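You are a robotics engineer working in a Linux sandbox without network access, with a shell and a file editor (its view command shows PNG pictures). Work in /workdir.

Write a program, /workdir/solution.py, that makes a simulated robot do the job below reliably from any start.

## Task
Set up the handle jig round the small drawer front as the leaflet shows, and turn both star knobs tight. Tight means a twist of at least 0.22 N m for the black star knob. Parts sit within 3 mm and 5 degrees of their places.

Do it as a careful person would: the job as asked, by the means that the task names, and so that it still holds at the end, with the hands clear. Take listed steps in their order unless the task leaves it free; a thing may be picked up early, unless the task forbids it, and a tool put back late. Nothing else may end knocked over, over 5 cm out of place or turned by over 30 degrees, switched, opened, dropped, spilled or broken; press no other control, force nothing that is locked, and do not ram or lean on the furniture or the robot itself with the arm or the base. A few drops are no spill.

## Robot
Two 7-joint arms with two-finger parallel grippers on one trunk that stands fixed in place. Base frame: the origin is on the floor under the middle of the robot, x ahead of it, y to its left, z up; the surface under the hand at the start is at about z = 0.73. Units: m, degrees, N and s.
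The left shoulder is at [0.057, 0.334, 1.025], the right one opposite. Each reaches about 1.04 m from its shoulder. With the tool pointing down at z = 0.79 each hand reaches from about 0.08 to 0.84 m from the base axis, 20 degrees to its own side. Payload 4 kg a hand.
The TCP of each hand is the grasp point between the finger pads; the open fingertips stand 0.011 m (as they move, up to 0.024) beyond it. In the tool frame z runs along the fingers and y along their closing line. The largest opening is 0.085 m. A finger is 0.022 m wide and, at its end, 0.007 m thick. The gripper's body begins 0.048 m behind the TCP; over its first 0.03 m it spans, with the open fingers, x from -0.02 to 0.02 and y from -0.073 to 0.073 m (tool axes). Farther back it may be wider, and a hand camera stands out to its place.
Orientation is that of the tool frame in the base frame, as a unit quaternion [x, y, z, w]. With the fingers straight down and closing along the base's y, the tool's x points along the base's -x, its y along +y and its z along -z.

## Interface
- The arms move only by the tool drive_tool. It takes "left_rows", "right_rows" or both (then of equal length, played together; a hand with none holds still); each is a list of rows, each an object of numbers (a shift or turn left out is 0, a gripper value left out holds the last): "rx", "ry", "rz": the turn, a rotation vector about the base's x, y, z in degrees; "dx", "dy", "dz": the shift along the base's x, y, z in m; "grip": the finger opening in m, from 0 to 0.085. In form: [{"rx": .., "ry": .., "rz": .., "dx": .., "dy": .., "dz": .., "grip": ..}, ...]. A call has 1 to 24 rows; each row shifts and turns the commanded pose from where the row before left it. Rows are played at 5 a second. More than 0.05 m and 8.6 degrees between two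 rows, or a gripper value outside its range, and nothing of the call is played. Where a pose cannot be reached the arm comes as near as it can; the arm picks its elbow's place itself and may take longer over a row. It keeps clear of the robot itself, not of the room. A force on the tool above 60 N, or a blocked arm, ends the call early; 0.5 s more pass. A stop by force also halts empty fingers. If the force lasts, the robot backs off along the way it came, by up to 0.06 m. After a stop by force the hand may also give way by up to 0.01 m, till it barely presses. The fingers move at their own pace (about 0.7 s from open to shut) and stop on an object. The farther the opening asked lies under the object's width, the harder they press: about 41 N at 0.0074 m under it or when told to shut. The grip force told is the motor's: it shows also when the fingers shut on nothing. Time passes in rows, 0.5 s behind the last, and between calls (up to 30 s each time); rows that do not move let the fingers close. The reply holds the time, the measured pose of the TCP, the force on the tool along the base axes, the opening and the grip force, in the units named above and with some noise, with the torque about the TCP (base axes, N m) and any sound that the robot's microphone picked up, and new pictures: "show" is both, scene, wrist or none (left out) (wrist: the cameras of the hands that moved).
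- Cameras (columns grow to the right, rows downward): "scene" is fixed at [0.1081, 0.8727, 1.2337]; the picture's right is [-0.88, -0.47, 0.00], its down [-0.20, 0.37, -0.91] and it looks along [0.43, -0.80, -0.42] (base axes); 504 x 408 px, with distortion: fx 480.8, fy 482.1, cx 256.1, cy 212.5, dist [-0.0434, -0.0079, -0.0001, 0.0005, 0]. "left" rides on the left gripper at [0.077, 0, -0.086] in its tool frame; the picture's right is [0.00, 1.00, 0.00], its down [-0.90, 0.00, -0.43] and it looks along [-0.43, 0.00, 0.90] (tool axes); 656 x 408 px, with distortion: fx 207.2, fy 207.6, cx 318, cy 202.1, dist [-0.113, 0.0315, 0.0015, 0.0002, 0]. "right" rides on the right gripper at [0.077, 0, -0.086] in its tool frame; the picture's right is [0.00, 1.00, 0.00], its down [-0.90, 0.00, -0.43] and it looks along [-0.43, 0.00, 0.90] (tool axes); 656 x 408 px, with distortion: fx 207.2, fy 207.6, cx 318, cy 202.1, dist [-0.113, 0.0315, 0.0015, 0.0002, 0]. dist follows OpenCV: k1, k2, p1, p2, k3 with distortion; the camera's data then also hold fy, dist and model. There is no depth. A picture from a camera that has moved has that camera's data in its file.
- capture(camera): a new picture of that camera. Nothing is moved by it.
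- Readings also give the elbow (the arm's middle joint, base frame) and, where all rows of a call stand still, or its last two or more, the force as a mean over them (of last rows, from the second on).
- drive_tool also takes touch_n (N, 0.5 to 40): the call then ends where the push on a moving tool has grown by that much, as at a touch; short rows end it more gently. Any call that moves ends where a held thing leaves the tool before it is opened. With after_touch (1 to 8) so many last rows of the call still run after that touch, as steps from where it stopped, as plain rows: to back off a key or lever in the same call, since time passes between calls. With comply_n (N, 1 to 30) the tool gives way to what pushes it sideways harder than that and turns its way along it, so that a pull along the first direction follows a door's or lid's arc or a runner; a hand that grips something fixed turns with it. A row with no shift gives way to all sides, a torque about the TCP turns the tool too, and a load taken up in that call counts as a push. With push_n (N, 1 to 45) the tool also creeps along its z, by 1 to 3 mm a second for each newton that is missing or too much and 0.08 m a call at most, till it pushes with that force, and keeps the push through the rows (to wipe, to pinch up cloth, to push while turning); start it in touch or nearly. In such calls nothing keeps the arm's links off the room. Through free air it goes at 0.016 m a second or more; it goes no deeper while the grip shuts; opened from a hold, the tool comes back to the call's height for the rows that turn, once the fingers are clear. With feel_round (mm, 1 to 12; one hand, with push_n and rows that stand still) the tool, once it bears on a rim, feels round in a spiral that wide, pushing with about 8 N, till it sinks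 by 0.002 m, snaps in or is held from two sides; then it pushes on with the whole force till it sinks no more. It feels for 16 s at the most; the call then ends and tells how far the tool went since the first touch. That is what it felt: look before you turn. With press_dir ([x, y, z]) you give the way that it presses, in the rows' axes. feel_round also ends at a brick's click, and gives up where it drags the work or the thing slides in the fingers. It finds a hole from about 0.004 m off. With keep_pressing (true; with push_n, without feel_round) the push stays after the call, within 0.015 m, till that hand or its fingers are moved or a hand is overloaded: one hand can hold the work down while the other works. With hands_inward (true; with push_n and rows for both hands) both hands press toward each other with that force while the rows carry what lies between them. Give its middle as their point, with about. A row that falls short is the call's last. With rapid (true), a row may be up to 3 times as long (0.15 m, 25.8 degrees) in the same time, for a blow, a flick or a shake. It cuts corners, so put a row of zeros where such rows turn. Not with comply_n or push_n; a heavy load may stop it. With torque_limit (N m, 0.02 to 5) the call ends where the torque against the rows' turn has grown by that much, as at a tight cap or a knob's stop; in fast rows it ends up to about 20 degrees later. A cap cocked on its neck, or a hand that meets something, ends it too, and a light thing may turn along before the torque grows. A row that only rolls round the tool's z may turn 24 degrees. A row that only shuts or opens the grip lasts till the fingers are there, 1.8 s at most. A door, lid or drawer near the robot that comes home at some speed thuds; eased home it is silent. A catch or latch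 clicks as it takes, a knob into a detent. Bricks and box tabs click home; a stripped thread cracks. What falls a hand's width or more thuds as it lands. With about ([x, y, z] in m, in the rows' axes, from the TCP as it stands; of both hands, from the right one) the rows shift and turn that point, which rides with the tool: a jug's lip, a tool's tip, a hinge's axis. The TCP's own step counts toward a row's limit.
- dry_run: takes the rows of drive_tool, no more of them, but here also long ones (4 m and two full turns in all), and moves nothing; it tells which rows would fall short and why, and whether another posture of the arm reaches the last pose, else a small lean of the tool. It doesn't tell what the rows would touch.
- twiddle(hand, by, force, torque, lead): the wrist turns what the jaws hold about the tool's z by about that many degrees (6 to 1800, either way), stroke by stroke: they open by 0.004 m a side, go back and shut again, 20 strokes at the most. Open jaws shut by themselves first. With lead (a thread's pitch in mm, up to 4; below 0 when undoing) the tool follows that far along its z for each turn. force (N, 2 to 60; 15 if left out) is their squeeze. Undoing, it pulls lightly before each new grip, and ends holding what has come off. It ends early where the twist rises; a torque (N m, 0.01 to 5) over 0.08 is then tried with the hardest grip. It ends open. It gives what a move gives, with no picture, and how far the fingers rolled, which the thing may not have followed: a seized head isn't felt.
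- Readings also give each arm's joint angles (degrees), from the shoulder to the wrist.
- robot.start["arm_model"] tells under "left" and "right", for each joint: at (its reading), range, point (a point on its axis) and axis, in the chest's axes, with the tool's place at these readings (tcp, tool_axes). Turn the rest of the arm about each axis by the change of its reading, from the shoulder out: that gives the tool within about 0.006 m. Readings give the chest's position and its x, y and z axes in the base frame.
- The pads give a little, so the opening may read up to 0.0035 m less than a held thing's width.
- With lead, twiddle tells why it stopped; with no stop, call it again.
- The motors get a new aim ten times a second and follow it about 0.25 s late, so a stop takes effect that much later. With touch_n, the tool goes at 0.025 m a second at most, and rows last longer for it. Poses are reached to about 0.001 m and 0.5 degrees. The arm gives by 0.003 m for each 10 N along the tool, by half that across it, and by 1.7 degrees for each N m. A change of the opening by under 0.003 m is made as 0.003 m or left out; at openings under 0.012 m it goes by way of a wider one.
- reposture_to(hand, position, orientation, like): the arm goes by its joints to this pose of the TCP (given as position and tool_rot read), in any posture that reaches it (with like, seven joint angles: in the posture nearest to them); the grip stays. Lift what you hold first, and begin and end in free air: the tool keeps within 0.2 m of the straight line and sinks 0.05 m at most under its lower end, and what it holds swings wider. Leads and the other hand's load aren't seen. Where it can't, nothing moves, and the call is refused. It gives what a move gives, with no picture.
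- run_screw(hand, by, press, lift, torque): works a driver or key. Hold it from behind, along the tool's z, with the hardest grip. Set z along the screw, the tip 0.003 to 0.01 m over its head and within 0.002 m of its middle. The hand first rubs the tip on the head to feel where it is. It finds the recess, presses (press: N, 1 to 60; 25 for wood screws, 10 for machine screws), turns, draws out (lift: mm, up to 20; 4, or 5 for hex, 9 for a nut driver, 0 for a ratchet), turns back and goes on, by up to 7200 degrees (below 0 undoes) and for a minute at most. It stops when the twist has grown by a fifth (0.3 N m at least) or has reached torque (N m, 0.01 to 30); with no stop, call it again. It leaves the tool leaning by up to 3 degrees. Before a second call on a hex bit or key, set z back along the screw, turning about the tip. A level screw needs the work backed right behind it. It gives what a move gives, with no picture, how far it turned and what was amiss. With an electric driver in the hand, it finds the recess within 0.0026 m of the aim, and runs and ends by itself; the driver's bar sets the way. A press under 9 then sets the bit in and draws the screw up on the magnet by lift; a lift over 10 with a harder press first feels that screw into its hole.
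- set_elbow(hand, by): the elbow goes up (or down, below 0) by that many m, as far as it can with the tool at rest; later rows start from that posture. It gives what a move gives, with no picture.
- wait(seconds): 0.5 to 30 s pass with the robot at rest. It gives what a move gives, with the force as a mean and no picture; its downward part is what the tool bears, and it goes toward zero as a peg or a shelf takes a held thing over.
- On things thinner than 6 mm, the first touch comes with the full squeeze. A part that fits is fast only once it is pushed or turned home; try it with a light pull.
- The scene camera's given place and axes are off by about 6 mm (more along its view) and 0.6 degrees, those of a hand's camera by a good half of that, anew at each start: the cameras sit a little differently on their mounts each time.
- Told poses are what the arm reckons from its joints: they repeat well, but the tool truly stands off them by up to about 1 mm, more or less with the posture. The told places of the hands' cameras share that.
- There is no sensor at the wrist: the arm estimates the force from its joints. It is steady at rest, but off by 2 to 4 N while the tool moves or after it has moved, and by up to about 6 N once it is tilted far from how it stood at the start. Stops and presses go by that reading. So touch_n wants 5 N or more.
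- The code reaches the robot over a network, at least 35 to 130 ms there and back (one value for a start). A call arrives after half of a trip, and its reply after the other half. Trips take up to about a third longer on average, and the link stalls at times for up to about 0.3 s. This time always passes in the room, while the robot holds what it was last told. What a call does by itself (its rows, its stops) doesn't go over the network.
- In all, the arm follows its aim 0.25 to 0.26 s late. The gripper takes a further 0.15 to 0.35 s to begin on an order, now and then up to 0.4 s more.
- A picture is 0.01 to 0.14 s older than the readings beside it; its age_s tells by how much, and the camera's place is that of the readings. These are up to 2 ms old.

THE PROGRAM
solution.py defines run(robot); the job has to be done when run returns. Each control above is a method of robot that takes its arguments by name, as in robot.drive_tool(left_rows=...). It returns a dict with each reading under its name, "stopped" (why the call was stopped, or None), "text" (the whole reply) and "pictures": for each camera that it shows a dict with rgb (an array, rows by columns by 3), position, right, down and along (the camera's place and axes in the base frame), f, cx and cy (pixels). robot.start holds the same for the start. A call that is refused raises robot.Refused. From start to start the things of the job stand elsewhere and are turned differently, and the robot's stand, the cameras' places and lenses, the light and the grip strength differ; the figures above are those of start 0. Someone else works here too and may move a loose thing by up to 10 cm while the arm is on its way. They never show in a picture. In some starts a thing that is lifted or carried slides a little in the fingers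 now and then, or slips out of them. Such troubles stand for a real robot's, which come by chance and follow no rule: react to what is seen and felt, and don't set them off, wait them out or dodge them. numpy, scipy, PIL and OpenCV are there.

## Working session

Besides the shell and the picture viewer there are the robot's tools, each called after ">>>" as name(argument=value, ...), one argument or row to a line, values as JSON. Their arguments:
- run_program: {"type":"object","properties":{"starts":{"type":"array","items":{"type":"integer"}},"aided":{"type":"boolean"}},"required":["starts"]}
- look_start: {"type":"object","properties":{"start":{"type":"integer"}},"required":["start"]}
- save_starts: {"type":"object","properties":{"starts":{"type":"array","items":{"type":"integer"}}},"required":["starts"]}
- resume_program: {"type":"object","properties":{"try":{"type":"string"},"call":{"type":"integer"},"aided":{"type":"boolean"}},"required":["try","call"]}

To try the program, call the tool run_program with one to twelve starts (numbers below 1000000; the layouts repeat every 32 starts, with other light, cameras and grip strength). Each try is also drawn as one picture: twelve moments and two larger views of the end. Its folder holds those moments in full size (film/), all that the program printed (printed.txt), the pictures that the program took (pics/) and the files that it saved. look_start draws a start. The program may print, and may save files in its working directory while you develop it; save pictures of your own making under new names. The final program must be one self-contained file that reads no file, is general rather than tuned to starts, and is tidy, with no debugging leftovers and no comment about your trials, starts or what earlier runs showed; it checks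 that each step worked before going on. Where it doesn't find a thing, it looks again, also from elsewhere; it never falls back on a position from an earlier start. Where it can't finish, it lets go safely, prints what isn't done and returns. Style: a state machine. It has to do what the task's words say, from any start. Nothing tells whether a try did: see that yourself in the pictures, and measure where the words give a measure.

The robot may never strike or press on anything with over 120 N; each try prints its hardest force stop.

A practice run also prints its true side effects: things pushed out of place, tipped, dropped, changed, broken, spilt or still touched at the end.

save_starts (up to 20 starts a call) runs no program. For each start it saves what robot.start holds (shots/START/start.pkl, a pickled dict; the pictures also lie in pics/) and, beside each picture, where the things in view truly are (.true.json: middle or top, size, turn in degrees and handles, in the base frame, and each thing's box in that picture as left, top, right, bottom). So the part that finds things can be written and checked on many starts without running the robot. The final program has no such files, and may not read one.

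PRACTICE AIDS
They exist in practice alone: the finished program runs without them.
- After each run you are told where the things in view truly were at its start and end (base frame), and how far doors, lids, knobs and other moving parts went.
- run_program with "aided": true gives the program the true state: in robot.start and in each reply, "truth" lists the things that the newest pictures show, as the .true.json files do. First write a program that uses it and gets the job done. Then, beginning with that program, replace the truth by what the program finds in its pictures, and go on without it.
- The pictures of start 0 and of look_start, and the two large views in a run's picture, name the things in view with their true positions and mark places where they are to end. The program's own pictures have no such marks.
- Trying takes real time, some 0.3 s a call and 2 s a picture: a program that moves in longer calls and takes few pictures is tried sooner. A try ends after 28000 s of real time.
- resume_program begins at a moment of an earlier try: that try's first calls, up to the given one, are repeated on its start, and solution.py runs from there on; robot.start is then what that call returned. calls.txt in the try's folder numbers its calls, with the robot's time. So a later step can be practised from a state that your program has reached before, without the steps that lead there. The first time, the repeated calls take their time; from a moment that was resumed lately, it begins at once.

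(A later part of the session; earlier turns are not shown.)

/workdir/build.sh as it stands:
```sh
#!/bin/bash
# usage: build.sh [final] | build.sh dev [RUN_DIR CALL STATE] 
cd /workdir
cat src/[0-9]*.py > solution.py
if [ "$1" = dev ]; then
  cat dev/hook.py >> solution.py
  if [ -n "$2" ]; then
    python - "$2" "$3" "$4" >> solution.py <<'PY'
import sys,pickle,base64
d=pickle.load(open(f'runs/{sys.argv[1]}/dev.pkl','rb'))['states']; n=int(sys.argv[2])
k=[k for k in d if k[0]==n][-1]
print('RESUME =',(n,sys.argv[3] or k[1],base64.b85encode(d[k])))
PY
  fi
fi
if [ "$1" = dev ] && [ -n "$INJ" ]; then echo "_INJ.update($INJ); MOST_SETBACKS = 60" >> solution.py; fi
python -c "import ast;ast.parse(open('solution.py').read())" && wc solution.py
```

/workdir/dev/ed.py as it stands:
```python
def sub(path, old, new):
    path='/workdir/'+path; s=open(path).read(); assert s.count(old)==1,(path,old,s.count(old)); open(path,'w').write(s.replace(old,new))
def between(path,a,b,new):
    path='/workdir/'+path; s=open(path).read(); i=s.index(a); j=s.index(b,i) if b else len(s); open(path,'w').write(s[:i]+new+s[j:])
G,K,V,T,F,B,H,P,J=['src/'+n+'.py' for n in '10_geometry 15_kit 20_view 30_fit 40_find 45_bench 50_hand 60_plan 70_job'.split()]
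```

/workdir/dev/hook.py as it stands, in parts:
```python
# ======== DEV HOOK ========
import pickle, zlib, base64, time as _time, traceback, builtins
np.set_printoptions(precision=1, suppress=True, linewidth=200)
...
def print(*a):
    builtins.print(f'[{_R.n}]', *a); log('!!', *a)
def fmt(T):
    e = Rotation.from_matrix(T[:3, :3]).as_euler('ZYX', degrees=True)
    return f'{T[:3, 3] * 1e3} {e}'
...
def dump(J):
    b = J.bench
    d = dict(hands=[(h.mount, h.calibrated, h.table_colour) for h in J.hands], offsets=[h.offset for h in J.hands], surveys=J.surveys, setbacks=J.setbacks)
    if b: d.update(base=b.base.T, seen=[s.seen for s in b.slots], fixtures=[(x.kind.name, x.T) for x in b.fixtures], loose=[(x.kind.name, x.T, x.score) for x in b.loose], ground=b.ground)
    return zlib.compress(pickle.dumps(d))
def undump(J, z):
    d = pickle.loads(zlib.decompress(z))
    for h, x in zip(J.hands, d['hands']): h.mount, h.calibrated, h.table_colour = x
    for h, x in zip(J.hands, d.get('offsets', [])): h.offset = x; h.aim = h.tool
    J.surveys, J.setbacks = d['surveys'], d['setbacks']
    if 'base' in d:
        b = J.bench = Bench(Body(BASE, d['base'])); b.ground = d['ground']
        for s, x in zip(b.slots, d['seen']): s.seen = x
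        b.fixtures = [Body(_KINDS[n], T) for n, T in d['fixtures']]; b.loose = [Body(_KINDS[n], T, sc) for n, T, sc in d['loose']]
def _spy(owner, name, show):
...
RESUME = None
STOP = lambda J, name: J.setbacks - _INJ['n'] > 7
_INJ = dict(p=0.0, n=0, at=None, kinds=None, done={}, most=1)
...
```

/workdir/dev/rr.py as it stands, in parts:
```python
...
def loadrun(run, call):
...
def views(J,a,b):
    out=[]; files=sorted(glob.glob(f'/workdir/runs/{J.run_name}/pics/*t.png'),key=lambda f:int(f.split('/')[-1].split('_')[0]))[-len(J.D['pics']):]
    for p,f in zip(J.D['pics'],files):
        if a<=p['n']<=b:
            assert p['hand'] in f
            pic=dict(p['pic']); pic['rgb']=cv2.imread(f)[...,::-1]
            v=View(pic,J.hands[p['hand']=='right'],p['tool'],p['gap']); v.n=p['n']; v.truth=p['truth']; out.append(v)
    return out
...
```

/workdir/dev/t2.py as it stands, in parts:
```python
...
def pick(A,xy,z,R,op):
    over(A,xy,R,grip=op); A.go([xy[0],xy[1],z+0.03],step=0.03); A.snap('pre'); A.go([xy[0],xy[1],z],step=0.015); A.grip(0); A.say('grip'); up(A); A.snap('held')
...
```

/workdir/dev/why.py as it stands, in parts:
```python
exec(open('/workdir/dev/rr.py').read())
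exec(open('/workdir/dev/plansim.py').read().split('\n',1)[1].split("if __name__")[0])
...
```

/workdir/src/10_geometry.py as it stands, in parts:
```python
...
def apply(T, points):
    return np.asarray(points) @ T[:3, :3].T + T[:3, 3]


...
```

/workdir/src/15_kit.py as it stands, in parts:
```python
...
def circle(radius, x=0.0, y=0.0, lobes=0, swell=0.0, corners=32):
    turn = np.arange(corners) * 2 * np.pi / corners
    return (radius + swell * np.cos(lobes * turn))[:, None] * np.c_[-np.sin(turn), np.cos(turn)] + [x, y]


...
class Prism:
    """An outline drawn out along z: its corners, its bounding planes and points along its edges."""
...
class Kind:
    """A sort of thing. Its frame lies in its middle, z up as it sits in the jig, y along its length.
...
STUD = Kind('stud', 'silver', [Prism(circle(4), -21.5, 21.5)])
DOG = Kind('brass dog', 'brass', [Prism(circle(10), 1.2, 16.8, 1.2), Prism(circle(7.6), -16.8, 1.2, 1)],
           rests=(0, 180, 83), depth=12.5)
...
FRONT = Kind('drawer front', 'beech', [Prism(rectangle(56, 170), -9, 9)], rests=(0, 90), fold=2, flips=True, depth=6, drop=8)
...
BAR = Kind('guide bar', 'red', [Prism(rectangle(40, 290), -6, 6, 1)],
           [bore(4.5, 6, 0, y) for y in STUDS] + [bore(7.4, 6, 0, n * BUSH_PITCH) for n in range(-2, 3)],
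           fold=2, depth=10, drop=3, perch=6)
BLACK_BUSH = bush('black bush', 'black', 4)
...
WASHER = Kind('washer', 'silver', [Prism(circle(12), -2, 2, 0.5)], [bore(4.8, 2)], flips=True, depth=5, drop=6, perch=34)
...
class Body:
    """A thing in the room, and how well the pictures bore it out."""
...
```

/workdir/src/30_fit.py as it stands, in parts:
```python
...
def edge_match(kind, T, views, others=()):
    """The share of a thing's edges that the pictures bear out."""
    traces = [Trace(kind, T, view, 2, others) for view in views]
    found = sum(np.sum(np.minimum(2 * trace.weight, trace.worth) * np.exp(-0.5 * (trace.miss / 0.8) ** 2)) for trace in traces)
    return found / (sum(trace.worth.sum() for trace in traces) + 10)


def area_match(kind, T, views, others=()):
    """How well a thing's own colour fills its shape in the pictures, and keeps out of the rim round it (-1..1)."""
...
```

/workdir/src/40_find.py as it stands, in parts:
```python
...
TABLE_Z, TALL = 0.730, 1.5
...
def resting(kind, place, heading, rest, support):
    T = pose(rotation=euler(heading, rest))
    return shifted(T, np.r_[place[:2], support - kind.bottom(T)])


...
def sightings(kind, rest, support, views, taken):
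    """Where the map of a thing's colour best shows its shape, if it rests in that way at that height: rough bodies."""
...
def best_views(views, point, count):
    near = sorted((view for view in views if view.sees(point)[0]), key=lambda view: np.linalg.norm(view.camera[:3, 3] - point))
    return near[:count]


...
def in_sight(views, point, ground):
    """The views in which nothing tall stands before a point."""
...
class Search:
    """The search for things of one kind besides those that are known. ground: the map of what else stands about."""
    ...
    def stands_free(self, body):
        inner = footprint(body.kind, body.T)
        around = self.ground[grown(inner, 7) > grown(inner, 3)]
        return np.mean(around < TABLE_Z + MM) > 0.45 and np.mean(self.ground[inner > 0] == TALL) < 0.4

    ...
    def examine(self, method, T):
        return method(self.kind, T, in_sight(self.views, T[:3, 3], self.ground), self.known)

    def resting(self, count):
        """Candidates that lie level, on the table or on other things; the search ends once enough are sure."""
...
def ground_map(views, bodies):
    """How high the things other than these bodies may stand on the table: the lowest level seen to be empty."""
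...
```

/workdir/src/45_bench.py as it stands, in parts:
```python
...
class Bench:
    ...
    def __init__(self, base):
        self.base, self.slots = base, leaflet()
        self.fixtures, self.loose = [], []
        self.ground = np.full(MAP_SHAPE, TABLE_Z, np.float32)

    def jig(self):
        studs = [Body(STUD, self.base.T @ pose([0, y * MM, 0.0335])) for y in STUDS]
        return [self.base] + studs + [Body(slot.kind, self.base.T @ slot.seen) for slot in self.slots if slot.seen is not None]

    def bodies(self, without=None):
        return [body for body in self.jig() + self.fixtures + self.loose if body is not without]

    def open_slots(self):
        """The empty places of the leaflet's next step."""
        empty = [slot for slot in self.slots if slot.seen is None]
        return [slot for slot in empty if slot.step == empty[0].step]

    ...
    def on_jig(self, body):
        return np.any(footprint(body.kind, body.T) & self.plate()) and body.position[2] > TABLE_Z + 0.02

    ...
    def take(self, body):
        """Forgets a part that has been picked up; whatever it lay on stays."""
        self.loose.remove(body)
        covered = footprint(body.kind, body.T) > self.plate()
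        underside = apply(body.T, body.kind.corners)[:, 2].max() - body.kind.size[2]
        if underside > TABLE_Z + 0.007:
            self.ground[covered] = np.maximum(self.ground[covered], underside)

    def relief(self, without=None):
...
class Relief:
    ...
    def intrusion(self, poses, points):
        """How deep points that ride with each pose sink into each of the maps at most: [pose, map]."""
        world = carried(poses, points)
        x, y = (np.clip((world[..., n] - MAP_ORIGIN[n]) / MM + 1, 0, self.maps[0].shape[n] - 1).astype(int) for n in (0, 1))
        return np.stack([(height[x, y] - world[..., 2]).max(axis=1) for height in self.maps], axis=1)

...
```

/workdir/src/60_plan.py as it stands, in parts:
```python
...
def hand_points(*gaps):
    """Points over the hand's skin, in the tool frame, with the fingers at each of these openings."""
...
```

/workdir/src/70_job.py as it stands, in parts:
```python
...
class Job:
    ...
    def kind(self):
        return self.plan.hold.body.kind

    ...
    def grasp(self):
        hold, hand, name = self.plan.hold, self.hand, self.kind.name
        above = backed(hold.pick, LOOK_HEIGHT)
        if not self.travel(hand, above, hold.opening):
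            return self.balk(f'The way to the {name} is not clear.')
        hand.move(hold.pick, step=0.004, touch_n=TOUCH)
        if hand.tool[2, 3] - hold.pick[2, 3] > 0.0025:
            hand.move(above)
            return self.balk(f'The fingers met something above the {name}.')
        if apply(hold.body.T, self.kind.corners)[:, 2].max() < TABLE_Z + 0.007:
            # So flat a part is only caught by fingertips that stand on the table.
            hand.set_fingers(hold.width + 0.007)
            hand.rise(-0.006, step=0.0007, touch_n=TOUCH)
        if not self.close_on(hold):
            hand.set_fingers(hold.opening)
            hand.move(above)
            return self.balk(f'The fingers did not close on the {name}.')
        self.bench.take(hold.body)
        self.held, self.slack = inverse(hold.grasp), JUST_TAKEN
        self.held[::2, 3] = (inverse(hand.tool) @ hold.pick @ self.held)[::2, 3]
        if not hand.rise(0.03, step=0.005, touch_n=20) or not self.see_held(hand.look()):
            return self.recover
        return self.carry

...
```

View /workdir/v/o.png

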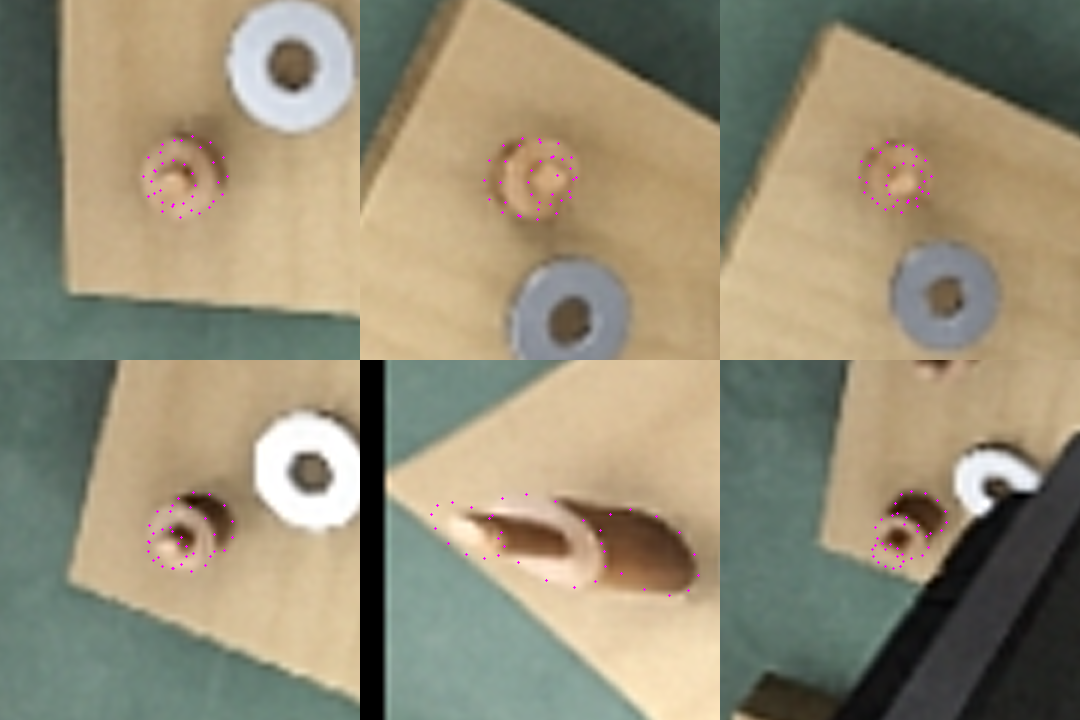

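```bash
cd /workdir && python - <<'E'
exec(open('dev/ed.py').read())
sub(K,"DOG = Kind(","PEG = Kind('washer peg', 'wood', [Prism(circle(7), -12, -2), Prism(circle(3), -2, 5.5)])\nDOG = Kind(")
sub(B,"self.fixtures, self.loose = [], []","self.fixtures, self.pegs, self.loose = [], [], []")
sub(B,"self.jig() + self.fixtures + self.loose if body","self.jig() + self.fixtures + self.pegs + self.loose if body")
sub(B,'''        if underside > TABLE_Z + 0.007:
''','''        if body.kind is WASHER and abs(underside - TABLE_Z - WASHER.perch) < 0.002 and not self.on_jig(body):
            self.pegs.append(Body(PEG, body.T))
        elif underside > TABLE_Z + 0.007:
''')
sub(J,'''        if apply(hold.body.T, self.kind.corners)[:, 2].max() < TABLE_Z + 0.007:
            # So flat a part is only caught by fingertips that stand on the table.
''','''        clearance = -self.bench.relief(without=hold.body).intrusion(hold.pick[None], hand_points(hold.width))[0, 0]
        if self.kind is WASHER and clearance < 0.004:
            # So flat a part is only caught by fingertips that stand on what it lies on.
''')
sub('dev/hook.py',"STOP = lambda J, name: J.setbacks - _INJ['n'] > 7","STOP = lambda J, name: J.setbacks - _INJ['n'] > 7 or (name == 'choose' and J.bench.open_slots() and J.bench.open_slots()[0].step > _INJ.get('until', 99))")
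sub('dev/hook.py',"fixtures=[(x.kind.name, x.T) for x in b.fixtures], loose","pegs=[x.T for x in b.pegs], fixtures=[(x.kind.name, x.T) for x in b.fixtures], loose")
sub('dev/hook.py',"        b.fixtures = [","        b.pegs = [Body(PEG, T) for T in d.get('pegs', [])]\n        b.fixtures = [")
sub('dev/rr.py',"        b.fixtures = [","        b.pegs = [Body(PEG, T) for T in d.get('pegs', [])]\n        b.fixtures = [")
sub('dev/hook.py',"import pickle, zlib,","import warnings; warnings.filterwarnings('ignore', message='Gimbal')\nimport pickle, zlib,")
E
INJ="p=0.8,kinds=['guide bar','drawer front','fence'],most=2,until=6" ./build.sh dev
```

```text
  1925  12388 100742 solution.py
```

>>> run_program(
  starts=[54,55,56,57,58,59,60,61,62,63],
  aided=true,
)

```text
start 54: the program ran to its end; ended at 1397 s after 798 calls; force stops 0; side effects: none; picture: runs/024_start54/film.png
truly, at the start (base frame, m): brass dog middle [0.515, 0.363, 0.747], turned -66.0 degrees; brass dog middle [0.697, 0.379, 0.747], turned -28.0 degrees; brass dog middle [0.895, 0.337, 0.747], turned 145.0 degrees; brass dog middle [0.443, 0.355, 0.747], turned 46.0 degrees; silver drill bush middle [0.794, 0.257, 0.741], turned 38.0 degrees; silver drill bush middle [0.452, 0.041, 0.741], turned 9.0 degrees; black drill bush middle [0.439, 0.228, 0.741], turned -101.0 degrees; small drawer front middle [0.521, -0.284, 0.739], turned -89.0 degrees; dowelled fence middle [0.603, -0.26, 0.749], turned -90.0 degrees; red guide bar middle [0.725, 0.01, 0.746], turned -90.0 degrees; spacer block middle [0.461, -0.022, 0.739], turned -154.0 degrees; thick washer middle [0.735, 0.305, 0.766], turned -90.0 degrees; spacer block middle [0.345, -0.247, 0.739], turned -52.0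 degrees; thick washer middle [0.735, 0.245, 0.766], turned -90.0 degrees; black star knob middle [0.665, -0.273, 0.74], turned 60.0 degrees; black star knob middle [0.826, -0.283, 0.74], turned 66.0 degrees
truly, at the end (base frame, m): brass dog middle [0.59, 0.106, 0.753], turned -84.0 degrees; brass dog middle [0.629, 0.065, 0.753], turned -63.0 degrees; brass dog middle [0.589, -0.085, 0.753], turned 79.0 degrees; brass dog middle [0.629, -0.045, 0.753], turned 16.0 degrees; silver drill bush middle [0.794, 0.257, 0.741], turned 38.0 degrees; silver drill bush middle [0.452, 0.041, 0.741], turned 9.0 degrees; black drill bush middle [0.439, 0.228, 0.741], turned -101.0 degrees; small drawer front middle [0.59, 0.011, 0.763], turned -90.0 degrees; dowelled fence middle [0.551, 0.011, 0.756], turned -90.0 degrees; red guide bar middle [0.672, 0.01, 0.75], turned -90.0 degrees; spacer block middle [0.59, -0.114, 0.763], turned -180.0 degrees; thick washer middle [0.735, 0.305, 0.766], turned -90.0 degrees; spacer block middle [0.591, 0.135, 0.763], turned -180.0 degrees; thick washer middle [0.735, 0.245, 0.766], turned -90.0 degrees; black star knob middle [0.665, -0.273, 0.74], turned 60.0 degrees; black star knob middle [0.826, -0.283, 0.74], turned 66.0 degrees
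[110] The fingers did not close on the brass dog.
[314] The drawer front was not held as it should be.
[429] The drawer front was not held as it should be.
[600] The guide bar was not held as it should be.
[700] No guide bar is to be seen.
[798] No guide bar is to be seen.
798 calls, 298 pics, 1269s

start 55: the program ran to its end; ended at 1750 s after 954 calls; force stops 0; side effects: none; picture: runs/024_start55/film.png
truly, at the start (base frame, m): brass dog middle [0.478, 0.081, 0.747], turned 58.0 degrees; brass dog middle [0.66, 0.21, 0.747], turned 146.0 degrees; brass dog middle [0.709, 0.387, 0.747], turned 11.0 degrees; brass dog middle [0.607, 0.345, 0.747], turned -68.0 degrees; silver drill bush middle [0.597, 0.202, 0.741], turned -106.0 degrees; silver drill bush middle [0.492, 0.187, 0.741], turned -100.0 degrees; black drill bush middle [0.49, 0.373, 0.741], turned 50.0 degrees; small drawer front middle [0.43, -0.281, 0.739], turned 30.0 degrees; dowelled fence middle [0.603, -0.26, 0.749], turned -90.0 degrees; red guide bar middle [0.725, 0.01, 0.746], turned -90.0 degrees; spacer block middle [0.795, -0.262, 0.739], turned 127.0 degrees; thick washer middle [0.735, 0.305, 0.766], turned -90.0 degrees; spacer block middle [0.644, -0.401, 0.739], turned -172.0 degrees; thick washer middle [0.735, 0.245, 0.766], turned -90.0 degrees; black star knob middle [0.688, -0.217, 0.74], turned 101.0 degrees; black star knob middle [0.782, -0.191, 0.74], turned 115.0 degrees
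truly, at the end (base frame, m): brass dog middle [0.629, 0.065, 0.753], turned 43.0 degrees; brass dog middle [0.629, -0.045, 0.753], turned -106.0 degrees; silver drill bush middle [0.597, 0.202, 0.741], turned -106.0 degrees; silver drill bush middle [0.492, 0.187, 0.741], turned -100.0 degrees; black drill bush middle [0.49, 0.373, 0.741], turned 50.0 degrees; small drawer front middle [0.59, 0.011, 0.763], turned 90.0 degrees; dowelled fence middle [0.552, 0.01, 0.756], turned -90.0 degrees; red guide bar middle [0.59, 0.009, 0.779], turned 90.0 degrees; thick washer middle [0.735, 0.305, 0.766], turned -90.0 degrees; spacer block middle [0.59, -0.114, 0.763], turned -90.0 degrees; thick washer middle [0.735, 0.245, 0.766], turned -90.0 degrees; black star knob middle [0.688, -0.217, 0.74], turned 101.0 degrees; black star knob middle [0.782, -0.191, 0.74], turned 115.0 degrees; jig leaflet middle [0.923, 0.028, 0.863], turned -91.0 degrees
[193] The fence was not held as it should be.
[307] The fence was not held as it should be.
[440] The drawer front was not held as it should be.
[555] The drawer front was not held as it should be.
[666] The drawer front was not held as it should be.
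[836] The guide bar was not held as it should be.
954 calls, 350 pics, 1535s

start 56: the program ran to its end; ended at 1447 s after 815 calls; force stops 0; side effects: none; picture: runs/024_start56/film.png
truly, at the start (base frame, m): brass dog middle [0.483, -0.025, 0.747], turned 14.0 degrees; brass dog middle [0.422, -0.012, 0.747], turned -17.0 degrees; brass dog middle [0.539, 0.322, 0.747], turned -105.0 degrees; brass dog middle [0.835, 0.226, 0.747], turned 166.0 degrees; silver drill bush middle [0.496, 0.295, 0.741], turned -1.0 degrees; silver drill bush middle [0.731, 0.296, 0.741], turned -164.0 degrees; black drill bush middle [0.478, 0.155, 0.741], turned 7.0 degrees; small drawer front middle [0.518, -0.321, 0.739], turned -87.0 degrees; dowelled fence middle [0.603, -0.31, 0.749], turned -90.0 degrees; red guide bar middle [0.725, 0.0, 0.746], turned 99.0 degrees; spacer block middle [0.408, -0.288, 0.739], turned 79.0 degrees; thick washer middle [0.735, 0.255, 0.766], turned -90.0 degrees; spacer block middle [0.463, -0.084, 0.739], turned 33.0 degrees; thick washer middle [0.735, 0.195, 0.766], turned -90.0 degrees; black star knob middle [0.709, -0.234, 0.74], turned 130.0 degrees; black star knob middle [0.737, -0.335, 0.74], turned 63.0 degrees
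truly, at the end (base frame, m): brass dog middle [0.629, -0.095, 0.753], turned -10.0 degrees; brass dog middle [0.629, 0.015, 0.753], turned -25.0 degrees; silver drill bush middle [0.496, 0.295, 0.741], turned -1.0 degrees; silver drill bush middle [0.731, 0.296, 0.741], turned -164.0 degrees; black drill bush middle [0.478, 0.155, 0.741], turned 7.0 degrees; small drawer front middle [0.591, -0.04, 0.763], turned -90.0 degrees; dowelled fence middle [0.551, -0.04, 0.756], turned -90.0 degrees; red guide bar middle [0.59, -0.04, 0.779], turned 90.0 degrees; spacer block middle [0.59, -0.164, 0.763], turned 90.0 degrees; thick washer middle [0.735, 0.255, 0.766], turned -90.0 degrees; spacer block middle [0.591, 0.086, 0.763], turned 90.0 degrees; thick washer middle [0.735, 0.195, 0.766], turned -90.0 degrees; black star knob middle [0.709, -0.234, 0.74], turned 130.0 degrees; black star knob middle [0.737, -0.335, 0.74], turned 63.0 degrees; jig leaflet middle [0.889, -0.15, 0.863], turned -90.0 degrees; brass knob middle [0.56, 0.385, 0.753], turned 90.0 degrees
[203] The drawer front was not held as it should be.
[317] The drawer front was not held as it should be.
[435] Things round the spacer block are not where they were.
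[588] The guide bar was not held as it should be.
[699] The guide bar was not held as it should be.
815 calls, 298 pics, 1290s

start 57: the program ran to its end; ended at 1185 s after 657 calls; force stops 0; side effects: none; picture: runs/024_start57/film.png
truly, at the start (base frame, m): brass dog middle [0.748, 0.182, 0.747], turned 170.0 degrees; brass dog middle [0.469, 0.283, 0.747], turned 83.0 degrees; brass dog middle [0.34, 0.326, 0.747], turned -148.0 degrees; brass dog middle [0.733, 0.349, 0.747], turned 131.0 degrees; silver drill bush middle [0.438, 0.102, 0.741], turned -146.0 degrees; silver drill bush middle [0.604, 0.352, 0.741], turned 37.0 degrees; black drill bush middle [0.486, 0.05, 0.741], turned 129.0 degrees; small drawer front middle [0.372, -0.245, 0.739], turned 68.0 degrees; dowelled fence middle [0.641, -0.389, 0.746], turned 32.0 degrees; red guide bar middle [0.725, 0.01, 0.746], turned -90.0 degrees; spacer block middle [0.471, -0.031, 0.739], turned 112.0 degrees; thick washer middle [0.735, 0.305, 0.766], turned -90.0 degrees; spacer block middle [0.667, -0.212, 0.739], turned -135.0 degrees; thick washer middle [0.735, 0.245, 0.766], turned -90.0 degrees; black star knob middle [0.742, -0.188, 0.74], turned 83.0 degrees; black star knob middle [0.729, -0.247, 0.74], turned -6.0 degrees
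truly, at the end (base frame, m): brass dog middle [0.59, -0.085, 0.753], turned -139.0 degrees; brass dog middle [0.628, 0.065, 0.753], turned 62.0 degrees; brass dog middle [0.59, 0.106, 0.753], turned 138.0 degrees; brass dog middle [0.629, -0.044, 0.753], turned 100.0 degrees; silver drill bush middle [0.438, 0.102, 0.741], turned -146.0 degrees; silver drill bush middle [0.604, 0.352, 0.741], turned 37.0 degrees; black drill bush middle [0.486, 0.05, 0.741], turned 129.0 degrees; small drawer front middle [0.497, -0.126, 0.758], turned 86.0 degrees; dowelled fence middle [0.551, 0.01, 0.756], turned 90.0 degrees; red guide bar middle [0.725, 0.01, 0.746], turned -90.0 degrees; spacer block middle [0.433, 0.016, 0.739], turned -168.0 degrees; thick washer middle [0.735, 0.305, 0.766], turned -90.0 degrees; spacer block middle [0.667, -0.212, 0.739], turned -135.0 degrees; thick washer middle [0.735, 0.245, 0.766], turned -90.0 degrees; black star knob middle [0.742, -0.188, 0.74], turned 83.0 degrees; black star knob middle [0.729, -0.247, 0.74], turned -6.0 degrees
[187] The fence was not held as it should be.
[346] The drawer front was not held as it should be.
[459] The drawer front was not held as it should be.
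[557] No drawer front is to be seen.
[657] No drawer front is to be seen.
657 calls, 241 pics, 1115s

start 58: the program ran to its end; ended at 912 s after 490 calls; force stops 0; side effects: none; picture: runs/024_start58/film.png
truly, at the start (base frame, m): brass dog middle [0.433, 0.156, 0.747], turned 115.0 degrees; brass dog middle [0.522, 0.42, 0.747], turned 26.0 degrees; brass dog middle [0.626, 0.226, 0.747], turned -123.0 degrees; brass dog middle [0.452, 0.113, 0.747], turned -5.0 degrees; silver drill bush middle [0.605, 0.418, 0.741], turned 52.0 degrees; silver drill bush middle [0.804, 0.338, 0.741], turned 62.0 degrees; black drill bush middle [0.722, 0.409, 0.741], turned -68.0 degrees; small drawer front middle [0.509, -0.227, 0.739], turned -76.0 degrees; dowelled fence middle [0.402, -0.044, 0.746], turned -72.0 degrees; red guide bar middle [0.725, 0.06, 0.746], turned -90.0 degrees; spacer block middle [0.771, -0.335, 0.739], turned -115.0 degrees; thick washer middle [0.735, 0.355, 0.766], turned -90.0 degrees; spacer block middle [0.702, -0.225, 0.739], turned 34.0 degrees; thick washer middle [0.735, 0.295, 0.766], turned -90.0 degrees; black star knob middle [0.683, -0.145, 0.74], turned 60.0 degrees; black star knob middle [0.799, -0.271, 0.74], turned 101.0 degrees
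truly, at the end (base frame, m): brass dog middle [0.629, 0.115, 0.753], turned 124.0 degrees; brass dog middle [0.629, 0.005, 0.753], turned -10.0 degrees; silver drill bush middle [0.605, 0.418, 0.741], turned 52.0 degrees; silver drill bush middle [0.804, 0.338, 0.741], turned 62.0 degrees; black drill bush middle [0.722, 0.409, 0.741], turned -68.0 degrees; small drawer front middle [0.589, 0.06, 0.763], turned -90.0 degrees; dowelled fence middle [0.551, 0.06, 0.756], turned -90.0 degrees; red guide bar middle [0.59, 0.059, 0.779], turned -90.0 degrees; spacer block middle [0.591, 0.185, 0.763], turned -90.0 degrees; thick washer middle [0.735, 0.355, 0.766], turned -90.0 degrees; thick washer middle [0.735, 0.295, 0.766], turned -90.0 degrees; black star knob middle [0.683, -0.145, 0.74], turned 60.0 degrees; black star knob middle [0.799, -0.271, 0.74], turned 101.0 degrees; jig leaflet middle [0.904, -0.005, 0.863], turned -98.0 degrees; brass knob middle [0.66, 0.485, 0.753], turned 90.0 degrees; brass knob middle [0.61, 0.485, 0.753], turned 90.0 degrees
[256] The guide bar was not held as it should be.
[369] The guide bar was not held as it should be.
[480] The guide bar did not go in.
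490 calls, 173 pics, 899s

start 59: the program ran to its end; ended at 1465 s after 823 calls; force stops 0; side effects: none; picture: runs/024_start59/film.png
truly, at the start (base frame, m): brass dog middle [0.421, 0.213, 0.747], turned 75.0 degrees; brass dog middle [0.471, 0.269, 0.747], turned -33.0 degrees; brass dog middle [0.663, 0.26, 0.747], turned 55.0 degrees; brass dog middle [0.886, 0.301, 0.747], turned 33.0 degrees; silver drill bush middle [0.445, 0.119, 0.741], turned 110.0 degrees; silver drill bush middle [0.441, 0.312, 0.741], turned -88.0 degrees; black drill bush middle [0.693, 0.437, 0.741], turned 95.0 degrees; small drawer front middle [0.369, -0.186, 0.739], turned -107.0 degrees; dowelled fence middle [0.641, -0.34, 0.746], turned 139.0 degrees; red guide bar middle [0.725, 0.06, 0.746], turned -90.0 degrees; spacer block middle [0.459, 0.02, 0.739], turned -61.0 degrees; thick washer middle [0.735, 0.355, 0.766], turned -90.0 degrees; spacer block middle [0.735, -0.342, 0.739], turned -93.0 degrees; thick washer middle [0.735, 0.295, 0.766], turned -90.0 degrees; black star knob middle [0.751, -0.169, 0.74], turned -12.0 degrees; black star knob middle [0.763, -0.262, 0.74], turned -123.0 degrees
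truly, at the end (base frame, m): brass dog middle [0.628, 0.115, 0.753], turned -51.0 degrees; brass dog middle [0.629, 0.005, 0.753], turned 27.0 degrees; silver drill bush middle [0.445, 0.119, 0.741], turned 110.0 degrees; silver drill bush middle [0.441, 0.312, 0.741], turned -88.0 degrees; black drill bush middle [0.693, 0.437, 0.741], turned 95.0 degrees; small drawer front middle [0.59, 0.061, 0.763], turned -90.0 degrees; dowelled fence middle [0.551, 0.06, 0.756], turned 90.0 degrees; red guide bar middle [0.59, 0.06, 0.779], turned -90.0 degrees; spacer block middle [0.59, -0.064, 0.763], turned -90.0 degrees; thick washer middle [0.735, 0.355, 0.766], turned -90.0 degrees; spacer block middle [0.591, 0.186, 0.763], turned -90.0 degrees; thick washer middle [0.735, 0.295, 0.766], turned -90.0 degrees; black star knob middle [0.751, -0.169, 0.74], turned -12.0 degrees; black star knob middle [0.763, -0.262, 0.74], turned -123.0 degrees; jig leaflet middle [0.921, -0.026, 0.863], turned -87.0 degrees
[188] The fence was not held as it should be.
[299] The fence was not held as it should be.
[427] The drawer front was not held as it should be.
[541] The drawer front was not held as it should be.
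[710] The guide bar was not held as it should be.
823 calls, 302 pics, 1320s

start 60: the program ran to its end; ended at 1100 s after 606 calls; force stops 0; side effects: none; picture: runs/024_start60/film.png
truly, at the start (base frame, m): brass dog middle [0.683, 0.29, 0.747], turned 11.0 degrees; brass dog middle [0.407, 0.096, 0.747], turned -64.0 degrees; brass dog middle [0.445, -0.057, 0.747], turned -87.0 degrees; brass dog middle [0.436, -0.114, 0.747], turned -25.0 degrees; silver drill bush middle [0.472, 0.265, 0.741], turned 105.0 degrees; silver drill bush middle [0.466, 0.057, 0.741], turned -161.0 degrees; black drill bush middle [0.753, 0.345, 0.741], turned -161.0 degrees; small drawer front middle [0.397, -0.271, 0.739], turned -35.0 degrees; dowelled fence middle [0.603, -0.31, 0.749], turned -90.0 degrees; red guide bar middle [0.725, -0.04, 0.746], turned -90.0 degrees; spacer block middle [0.754, -0.37, 0.739], turned -6.0 degrees; thick washer middle [0.735, 0.255, 0.766], turned -90.0 degrees; spacer block middle [0.676, -0.355, 0.739], turned 177.0 degrees; thick washer middle [0.735, 0.195, 0.766], turned -90.0 degrees; black star knob middle [0.759, -0.244, 0.74], turned -123.0 degrees; black star knob middle [0.846, -0.326, 0.74], turned 84.0 degrees
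truly, at the end (base frame, m): brass dog middle [0.59, -0.136, 0.753], turned 8.0 degrees; brass dog middle [0.59, 0.056, 0.753], turned -32.0 degrees; brass dog middle [0.629, 0.015, 0.753], turned -74.0 degrees; brass dog middle [0.629, -0.095, 0.753], turned -30.0 degrees; silver drill bush middle [0.472, 0.265, 0.741], turned 105.0 degrees; silver drill bush middle [0.466, 0.057, 0.741], turned -161.0 degrees; black drill bush middle [0.753, 0.345, 0.741], turned -161.0 degrees; small drawer front middle [0.49, -0.096, 0.739], turned -90.0 degrees; dowelled fence middle [0.551, -0.04, 0.756], turned -90.0 degrees; red guide bar middle [0.725, -0.04, 0.746], turned -90.0 degrees; spacer block middle [0.754, -0.37, 0.739], turned -6.0 degrees; thick washer middle [0.735, 0.255, 0.766], turned -90.0 degrees; spacer block middle [0.676, -0.355, 0.739], turned 177.0 degrees; thick washer middle [0.735, 0.195, 0.766], turned -90.0 degrees; black star knob middle [0.759, -0.244, 0.74], turned -123.0 degrees; black star knob middle [0.846, -0.326, 0.74], turned 84.0 degrees
[192] Things round the drawer front are not where they were.
[305] The drawer front was not held as it should be.
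[410] The fingers did not close on the drawer front.
[511] No hand can take the drawer front.
[606] No hand can take the drawer front.
606 calls, 234 pics, 1031s

start 61: the program ran to its end; ended at 1235 s after 677 calls; force stops 0; side effects: none; picture: runs/024_start61/film.png
truly, at the start (base frame, m): brass dog middle [0.351, 0.17, 0.747], turned -62.0 degrees; brass dog middle [0.672, 0.395, 0.747], turned -122.0 degrees; brass dog middle [0.677, 0.227, 0.747], turned -5.0 degrees; brass dog middle [0.459, 0.112, 0.747], turned 97.0 degrees; silver drill bush middle [0.795, 0.362, 0.741], turned -110.0 degrees; silver drill bush middle [0.461, 0.388, 0.741], turned 159.0 degrees; black drill bush middle [0.577, 0.403, 0.741], turned 168.0 degrees; small drawer front middle [0.541, -0.192, 0.739], turned -89.0 degrees; dowelled fence middle [0.677, -0.2, 0.746], turned 77.0 degrees; red guide bar middle [0.725, 0.06, 0.746], turned -90.0 degrees; spacer block middle [0.432, -0.008, 0.739], turned -45.0 degrees; thick washer middle [0.735, 0.355, 0.766], turned -90.0 degrees; spacer block middle [0.407, -0.198, 0.739], turned 152.0 degrees; thick washer middle [0.735, 0.295, 0.766], turned -90.0 degrees; black star knob middle [0.766, -0.176, 0.74], turned -175.0 degrees; black star knob middle [0.751, -0.269, 0.74], turned -119.0 degrees
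truly, at the end (base frame, m): brass dog middle [0.59, 0.156, 0.753], turned 5.0 degrees; brass dog middle [0.59, -0.036, 0.753], turned -129.0 degrees; brass dog middle [0.629, 0.006, 0.753], turned -30.0 degrees; brass dog middle [0.629, 0.115, 0.753], turned 111.0 degrees; silver drill bush middle [0.795, 0.362, 0.741], turned -110.0 degrees; silver drill bush middle [0.461, 0.388, 0.741], turned 159.0 degrees; black drill bush middle [0.577, 0.403, 0.741], turned 168.0 degrees; small drawer front middle [0.59, 0.059, 0.763], turned -90.0 degrees; dowelled fence middle [0.551, 0.06, 0.756], turned 90.0 degrees; red guide bar middle [0.685, 0.06, 0.742], turned -90.0 degrees; spacer block middle [0.59, 0.184, 0.763], turned 0.0 degrees; thick washer middle [0.735, 0.355, 0.766], turned -90.0 degrees; spacer block middle [0.59, -0.064, 0.763], turned 180.0 degrees; thick washer middle [0.735, 0.295, 0.766], turned -90.0 degrees; black star knob middle [0.766, -0.176, 0.74], turned -175.0 degrees; black star knob middle [0.751, -0.269, 0.74], turned -119.0 degrees
[184] The fence was not held as it should be.
[374] The guide bar was not held as it should be.
[483] The guide bar was not held as it should be.
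[580] No hand can take the guide bar.
[677] No hand can take the guide bar.
677 calls, 251 pics, 1232s

start 62: the program ran to its end; ended at 897 s after 485 calls; force stops 0; side effects: none; picture: runs/024_start62/film.png
truly, at the start (base frame, m): brass dog middle [0.51, 0.228, 0.747], turned 3.0 degrees; brass dog middle [0.504, 0.178, 0.747], turned 64.0 degrees; brass dog middle [0.461, 0.104, 0.747], turned -76.0 degrees; brass dog middle [0.787, 0.156, 0.747], turned -96.0 degrees; silver drill bush middle [0.457, 0.338, 0.741], turned -116.0 degrees; silver drill bush middle [0.496, 0.431, 0.741], turned -123.0 degrees; black drill bush middle [0.482, 0.276, 0.741], turned -167.0 degrees; small drawer front middle [0.538, -0.207, 0.739], turned -85.0 degrees; dowelled fence middle [0.422, -0.14, 0.746], turned 69.0 degrees; red guide bar middle [0.725, 0.06, 0.746], turned -90.0 degrees; spacer block middle [0.462, 0.031, 0.739], turned -20.0 degrees; thick washer middle [0.735, 0.355, 0.766], turned -90.0 degrees; spacer block middle [0.691, -0.347, 0.739], turned 28.0 degrees; thick washer middle [0.735, 0.295, 0.766], turned -90.0 degrees; black star knob middle [0.683, -0.223, 0.74], turned 60.0 degrees; black star knob middle [0.784, -0.263, 0.74], turned -162.0 degrees
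truly, at the end (base frame, m): brass dog middle [0.629, 0.115, 0.753], turned -69.0 degrees; brass dog middle [0.629, 0.005, 0.753], turned -114.0 degrees; silver drill bush middle [0.457, 0.338, 0.741], turned -116.0 degrees; silver drill bush middle [0.496, 0.431, 0.741], turned -123.0 degrees; black drill bush middle [0.482, 0.276, 0.741], turned -167.0 degrees; small drawer front middle [0.59, 0.061, 0.763], turned -90.0 degrees; dowelled fence middle [0.551, 0.06, 0.756], turned 90.0 degrees; red guide bar middle [0.59, 0.06, 0.779], turned -90.0 degrees; spacer block middle [0.59, 0.186, 0.763], turned -1.0 degrees; thick washer middle [0.735, 0.355, 0.766], turned -90.0 degrees; thick washer middle [0.735, 0.295, 0.766], turned -90.0 degrees; black star knob middle [0.683, -0.223, 0.74], turned 60.0 degrees; black star knob middle [0.784, -0.263, 0.74], turned -162.0 degrees; jig leaflet middle [0.925, 0.024, 0.863], turned -88.0 degrees; brass knob middle [0.66, 0.485, 0.753], turned 90.0 degrees; brass knob middle [0.61, 0.485, 0.753], turned 90.0 degrees
[185] The fence was not held as it should be.
[296] The fence was not held as it should be.
485 calls, 172 pics, 925s

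start 63: the program ran to its end; ended at 1779 s after 970 calls; force stops 0; side effects: none; picture: runs/024_start63/film.png
truly, at the start (base frame, m): brass dog middle [0.692, 0.29, 0.747], turned 10.0 degrees; brass dog middle [0.465, 0.061, 0.747], turned -117.0 degrees; brass dog middle [0.808, 0.295, 0.747], turned 123.0 degrees; brass dog middle [0.617, 0.33, 0.747], turned -21.0 degrees; silver drill bush middle [0.481, 0.287, 0.741], turned 83.0 degrees; silver drill bush middle [0.647, 0.127, 0.741], turned 161.0 degrees; black drill bush middle [0.467, -0.046, 0.74], turned 86.0 degrees; small drawer front middle [0.541, -0.36, 0.739], turned -83.0 degrees; dowelled fence middle [0.654, -0.256, 0.746], turned 68.0 degrees; red guide bar middle [0.725, -0.04, 0.746], turned -90.0 degrees; spacer block middle [0.416, -0.148, 0.739], turned -165.0 degrees; thick washer middle [0.735, 0.255, 0.766], turned -90.0 degrees; spacer block middle [0.88, -0.297, 0.739], turned 16.0 degrees; thick washer middle [0.735, 0.195, 0.766], turned -90.0 degrees; black star knob middle [0.726, -0.252, 0.74], turned 85.0 degrees; black star knob middle [0.746, -0.355, 0.74], turned 120.0 degrees
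truly, at the end (base frame, m): brass dog middle [0.59, -0.136, 0.753], turned 10.0 degrees; brass dog middle [0.629, 0.015, 0.753], turned -135.0 degrees; brass dog middle [0.628, -0.095, 0.753], turned 87.0 degrees; brass dog middle [0.59, 0.056, 0.753], turned -23.0 degrees; silver drill bush middle [0.481, 0.287, 0.741], turned 83.0 degrees; silver drill bush middle [0.647, 0.127, 0.741], turned 161.0 degrees; black drill bush middle [0.467, -0.046, 0.74], turned 86.0 degrees; small drawer front middle [0.59, -0.041, 0.763], turned 91.0 degrees; dowelled fence middle [0.551, -0.04, 0.756], turned 91.0 degrees; red guide bar middle [0.59, -0.04, 0.779], turned -90.0 degrees; thick washer middle [0.735, 0.255, 0.766], turned -90.0 degrees; spacer block middle [0.59, 0.085, 0.763], turned 90.0 degrees; thick washer middle [0.735, 0.195, 0.766], turned -90.0 degrees; black star knob middle [0.426, 0.056, 0.74], turned 131.0 degrees; black star knob middle [0.746, -0.355, 0.74], turned 120.0 degrees; brass knob middle [0.51, 0.385, 0.753], turned 90.0 degrees
[189] The fence was not held as it should be.
[302] The fence was not held as it should be.
[412] The fence was not held as it should be.
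[528] The star knob has been moved to where there is more room.
[576] The drawer front was not held as it should be.
[689] The drawer front was not held as it should be.
[797] The fingers did not close on the drawer front.
970 calls, 348 pics, 1540s
```

```bash
cd /workdir && cat dev/t9.py; grep '== survey' runs/024_start57/log.txt runs/024_start54/log.txt; cat > /tmp/t.py <<'E'
exec(open('/workdir/dev/why.py').read())
ims=[]
for run,a,b,P in (('024_start57',459,557,[.497,-.126,.758]),('024_start54',600,700,[.672,.01,.75])):
    J=loadrun(run,b); V=views(J,a,b); P=np.array(P); B=best_views(V,P,6)
    ims.append(np.hstack([cv2.resize(v.rgb,None,fx=.6,fy=.6) for v in B[:3]])); ims.append(np.hstack([cv2.resize(v.rgb,None,fx=.6,fy=.6) for v in B[3:6]]))
cv2.imwrite('/workdir/v/o.png',np.vstack(ims)[...,::-1])
E
python /tmp/t.py
```

```text
exec(open('/workdir/dev/rr.py').read())
def resurvey(run,a,show=True):
    J=loadrun(run,a); fx=J.bench.fixtures if J.bench else []; end=[k[0] for k in J.D['states'] if k[0]>a and k[1]=='choose'][0]; J=loadrun(run,end); V=views(J,a,end)
    J.bench.fixtures=fx; t=time.time(); J.bench.survey(V); dt=time.time()-t
    truth={}
    for v in V:
        for x in v.truth or []: truth[x['name'],tuple(x['centre'])]=x
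    rep=[]
    for b in J.bench.loose:
        c=[x for x in truth.values() if KINDS.get(x['name']) is b.kind] or [dict(centre=np.zeros(3),tilt=0)]; x=min(c,key=lambda x:np.linalg.norm(x['centre']-b.position))
        e=(b.position-x['centre'])*1e3; tilt=angle_between(b.T[:3,2],UP)
        if np.linalg.norm(e)>4.5 or abs(e[2])>1.2 or b.score<0.55 or abs(tilt-x['tilt'])>3: rep.append(f'{b.kind.name} {b.score:.2f} err {e.round(1)} tilt {tilt:.0f}/{x["tilt"]}')
    print(run,a,f'{dt:.0f}s','missing',[k.name for k in KINDS.values() if J.bench.missing(k)],[f.kind.name[-5:] for f in J.bench.fixtures],rep)
    if a==2 and FENCE in [b.kind for b in J.bench.loose]:
        b=J.bench; f=[x for x in b.loose if x.kind is FENCE][0]
        if f.position[2]>0.748: resurvey2(J,V)
    return J,V
def resurvey2(J,V):
    J.bench.survey(V); print('   again:',[(round(x.score,2),fmt(x.T)) for x in J.bench.loose if x.kind is FENCE])
if __name__=='__main__' and len(sys.argv)>1:
    for run,a in eval(sys.argv[1]): resurvey(run,a)
runs/024_start57/log.txt:== survey @2 4s
runs/024_start57/log.txt:== survey @187 434s
runs/024_start57/log.txt:== survey @346 658s
runs/024_start57/log.txt:== survey @459 852s
runs/024_start57/log.txt:== survey @557 984s
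runs/024_start57/log.txt:== survey @657 1115s
runs/024_start54/log.txt:== survey @2 4s
runs/024_start54/log.txt:== survey @110 336s
runs/024_start54/log.txt:== survey @314 610s
runs/024_start54/log.txt:== survey @429 792s
runs/024_start54/log.txt:== survey @600 994s
runs/024_start54/log.txt:== survey @700 1121s
runs/024_start54/log.txt:== survey @798 1269s
```

View /workdir/v/o.png

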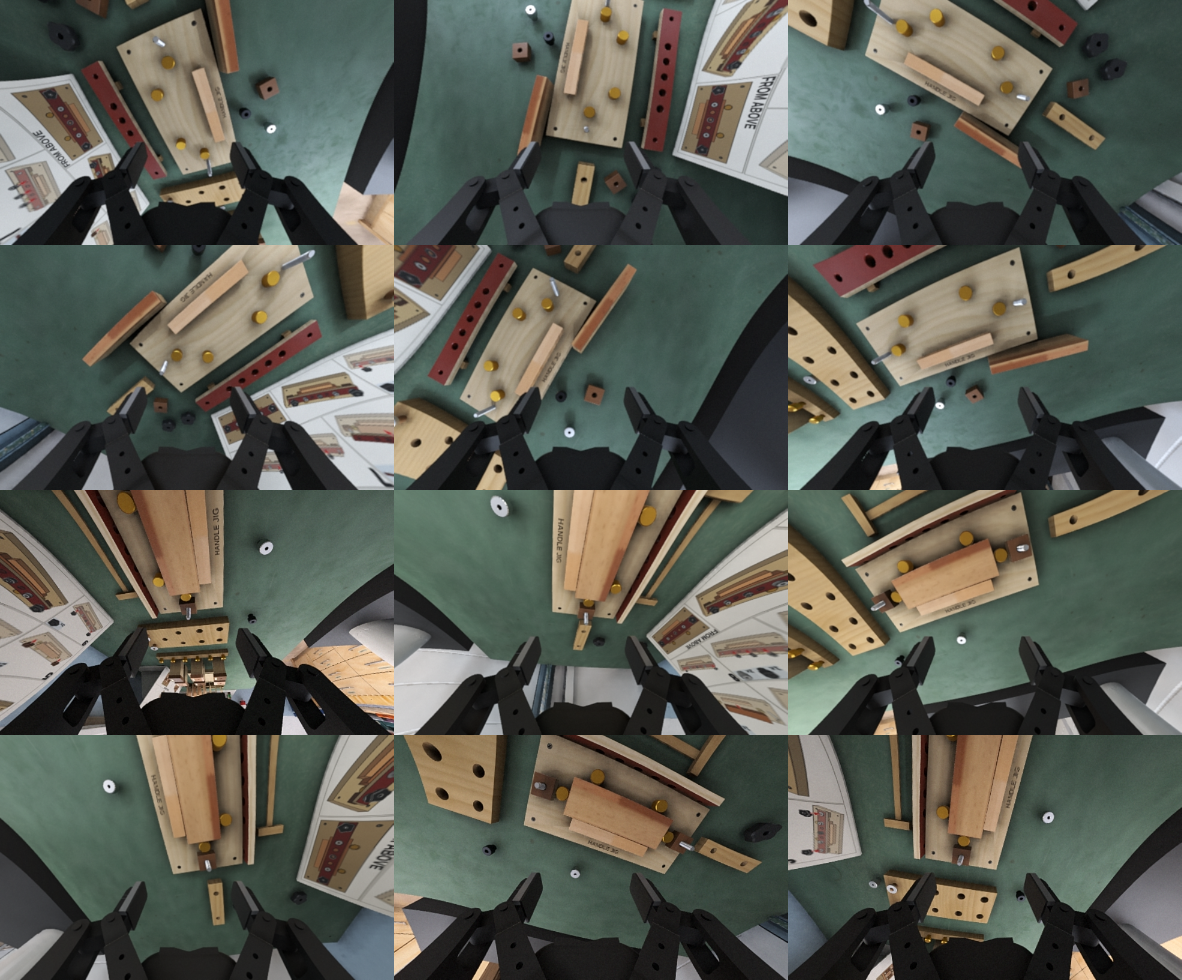

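```bash
cd /workdir && python - <<'E'
exec(open('dev/ed.py').read())
sub(K,"fold=2, depth=10, drop=3, perch=6)","rests=(0, 90), fold=2, flips=True, depth=10, drop=3, perch=6)")
E
cat > /tmp/t.py <<'E'
exec(open('/workdir/dev/why.py').read())
for run,a,b,kind,P,yaw in (('024_start57',459,557,FRONT,[.497,-.126,.758],-4),('024_start54',600,700,BAR,[.672,.01,.75],0)):
    J=loadrun(run,b); V=views(J,a,b); B=J.bench; B.loose=[]; g=ground_map(V,B.bodies())
    S=Search(kind,V,B.bodies(),g); T=resting(kind,np.array(P),yaw,90,TABLE_Z)
    x=S.examine(identify,T); print('true',fmt(x.T),x.score,S.stands_free(x),len(in_sight(V,T[:3,3],g)),len(V))
    W=best_views(V,T[:3,3],6); print(edge_match(kind,x.T,W,B.bodies()),area_match(kind,x.T,W,B.bodies()))
    for r in islice(sightings(kind,90,TABLE_Z,V,S.taken),6):
        x=S.examine(identify,r.T); print('  ',fmt(r.T),round(r.score,2),S.stands_free(r),'->',fmt(x.T),round(x.score,2))
E
python /tmp/t.py
```

```text
true [ 497.9 -125.3  758. ] [-4.4 90.   0. ] 0.6161824067866853 True 42 42
0.7521605856746192 0.30652189255309
   [838. -70. 758.] [172.5  90.    0. ] 0.49 False -> [838. -70. 758.] [172.5  90.    0. ] 0.0
   [792. -70. 758.] [176.2  90.    0. ] 0.44 False -> [794.9 -73.4 758. ] [13.6 90.  15. ] 0.17
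   [828. 104. 758.] [157.5  90.    0. ] 0.38 False -> [829.5 101.5 758. ] [-82.6  90.  -62. ] 0.13
   [532. -44. 758.] [ 0. 90.  0.] 0.38 True -> [532. -44. 758.] [ 0. 90.  0.] 0.0
   [ 608. -250.  758.] [ 7.5 90.   0. ] 0.36 True -> [ 606.6 -249.8  758. ] [132.5  90.  127.1] 0.23
   [574. -20. 758.] [ 0. 90.  0.] 0.34 True -> [574. -20. 758.] [ 0. 90.  0.] 0.0
true [672.1  10.  750. ] [ 0.1 90.   0. ] 0.47591978401809876 True 42 42
0.6101253513944016 0.13465185589440892
   [664.   8. 750.] [ 0. 90.  0.] 0.32 True -> [660.6   6.6 750. ] [-179.7   90.     0. ] 0.09
   [ 854. -100.  750.] [168.  90.   0.] 0.17 False -> [856.8 -99.5 750. ] [-12.3  90.    0. ] 0.12
   [ 842. -218.  750.] [177.  90.   0.] 0.15 False -> [ 841.2 -218.7  750. ] [177.4  90.    0. ] 0.11
   [664. 162. 750.] [ 0. 90.  0.] 0.15 True -> [664. 162. 750.] [ 0. 90.  0.] 0.0
   [850. -56. 750.] [177.  90.   0.] 0.14 False -> [849.5 -56.4 750. ] [-2.3 90.   0. ] 0.11
   [ 666. -144.  750.] [ 0. 90.  0.] 0.14 True -> [ 666. -144.  750.] [ 0. 90.  0.] 0.0<sys>:0: UserWarning: Gimbal lock detected. Setting third angle to zero since it is not possible to uniquely determine all angles.
```

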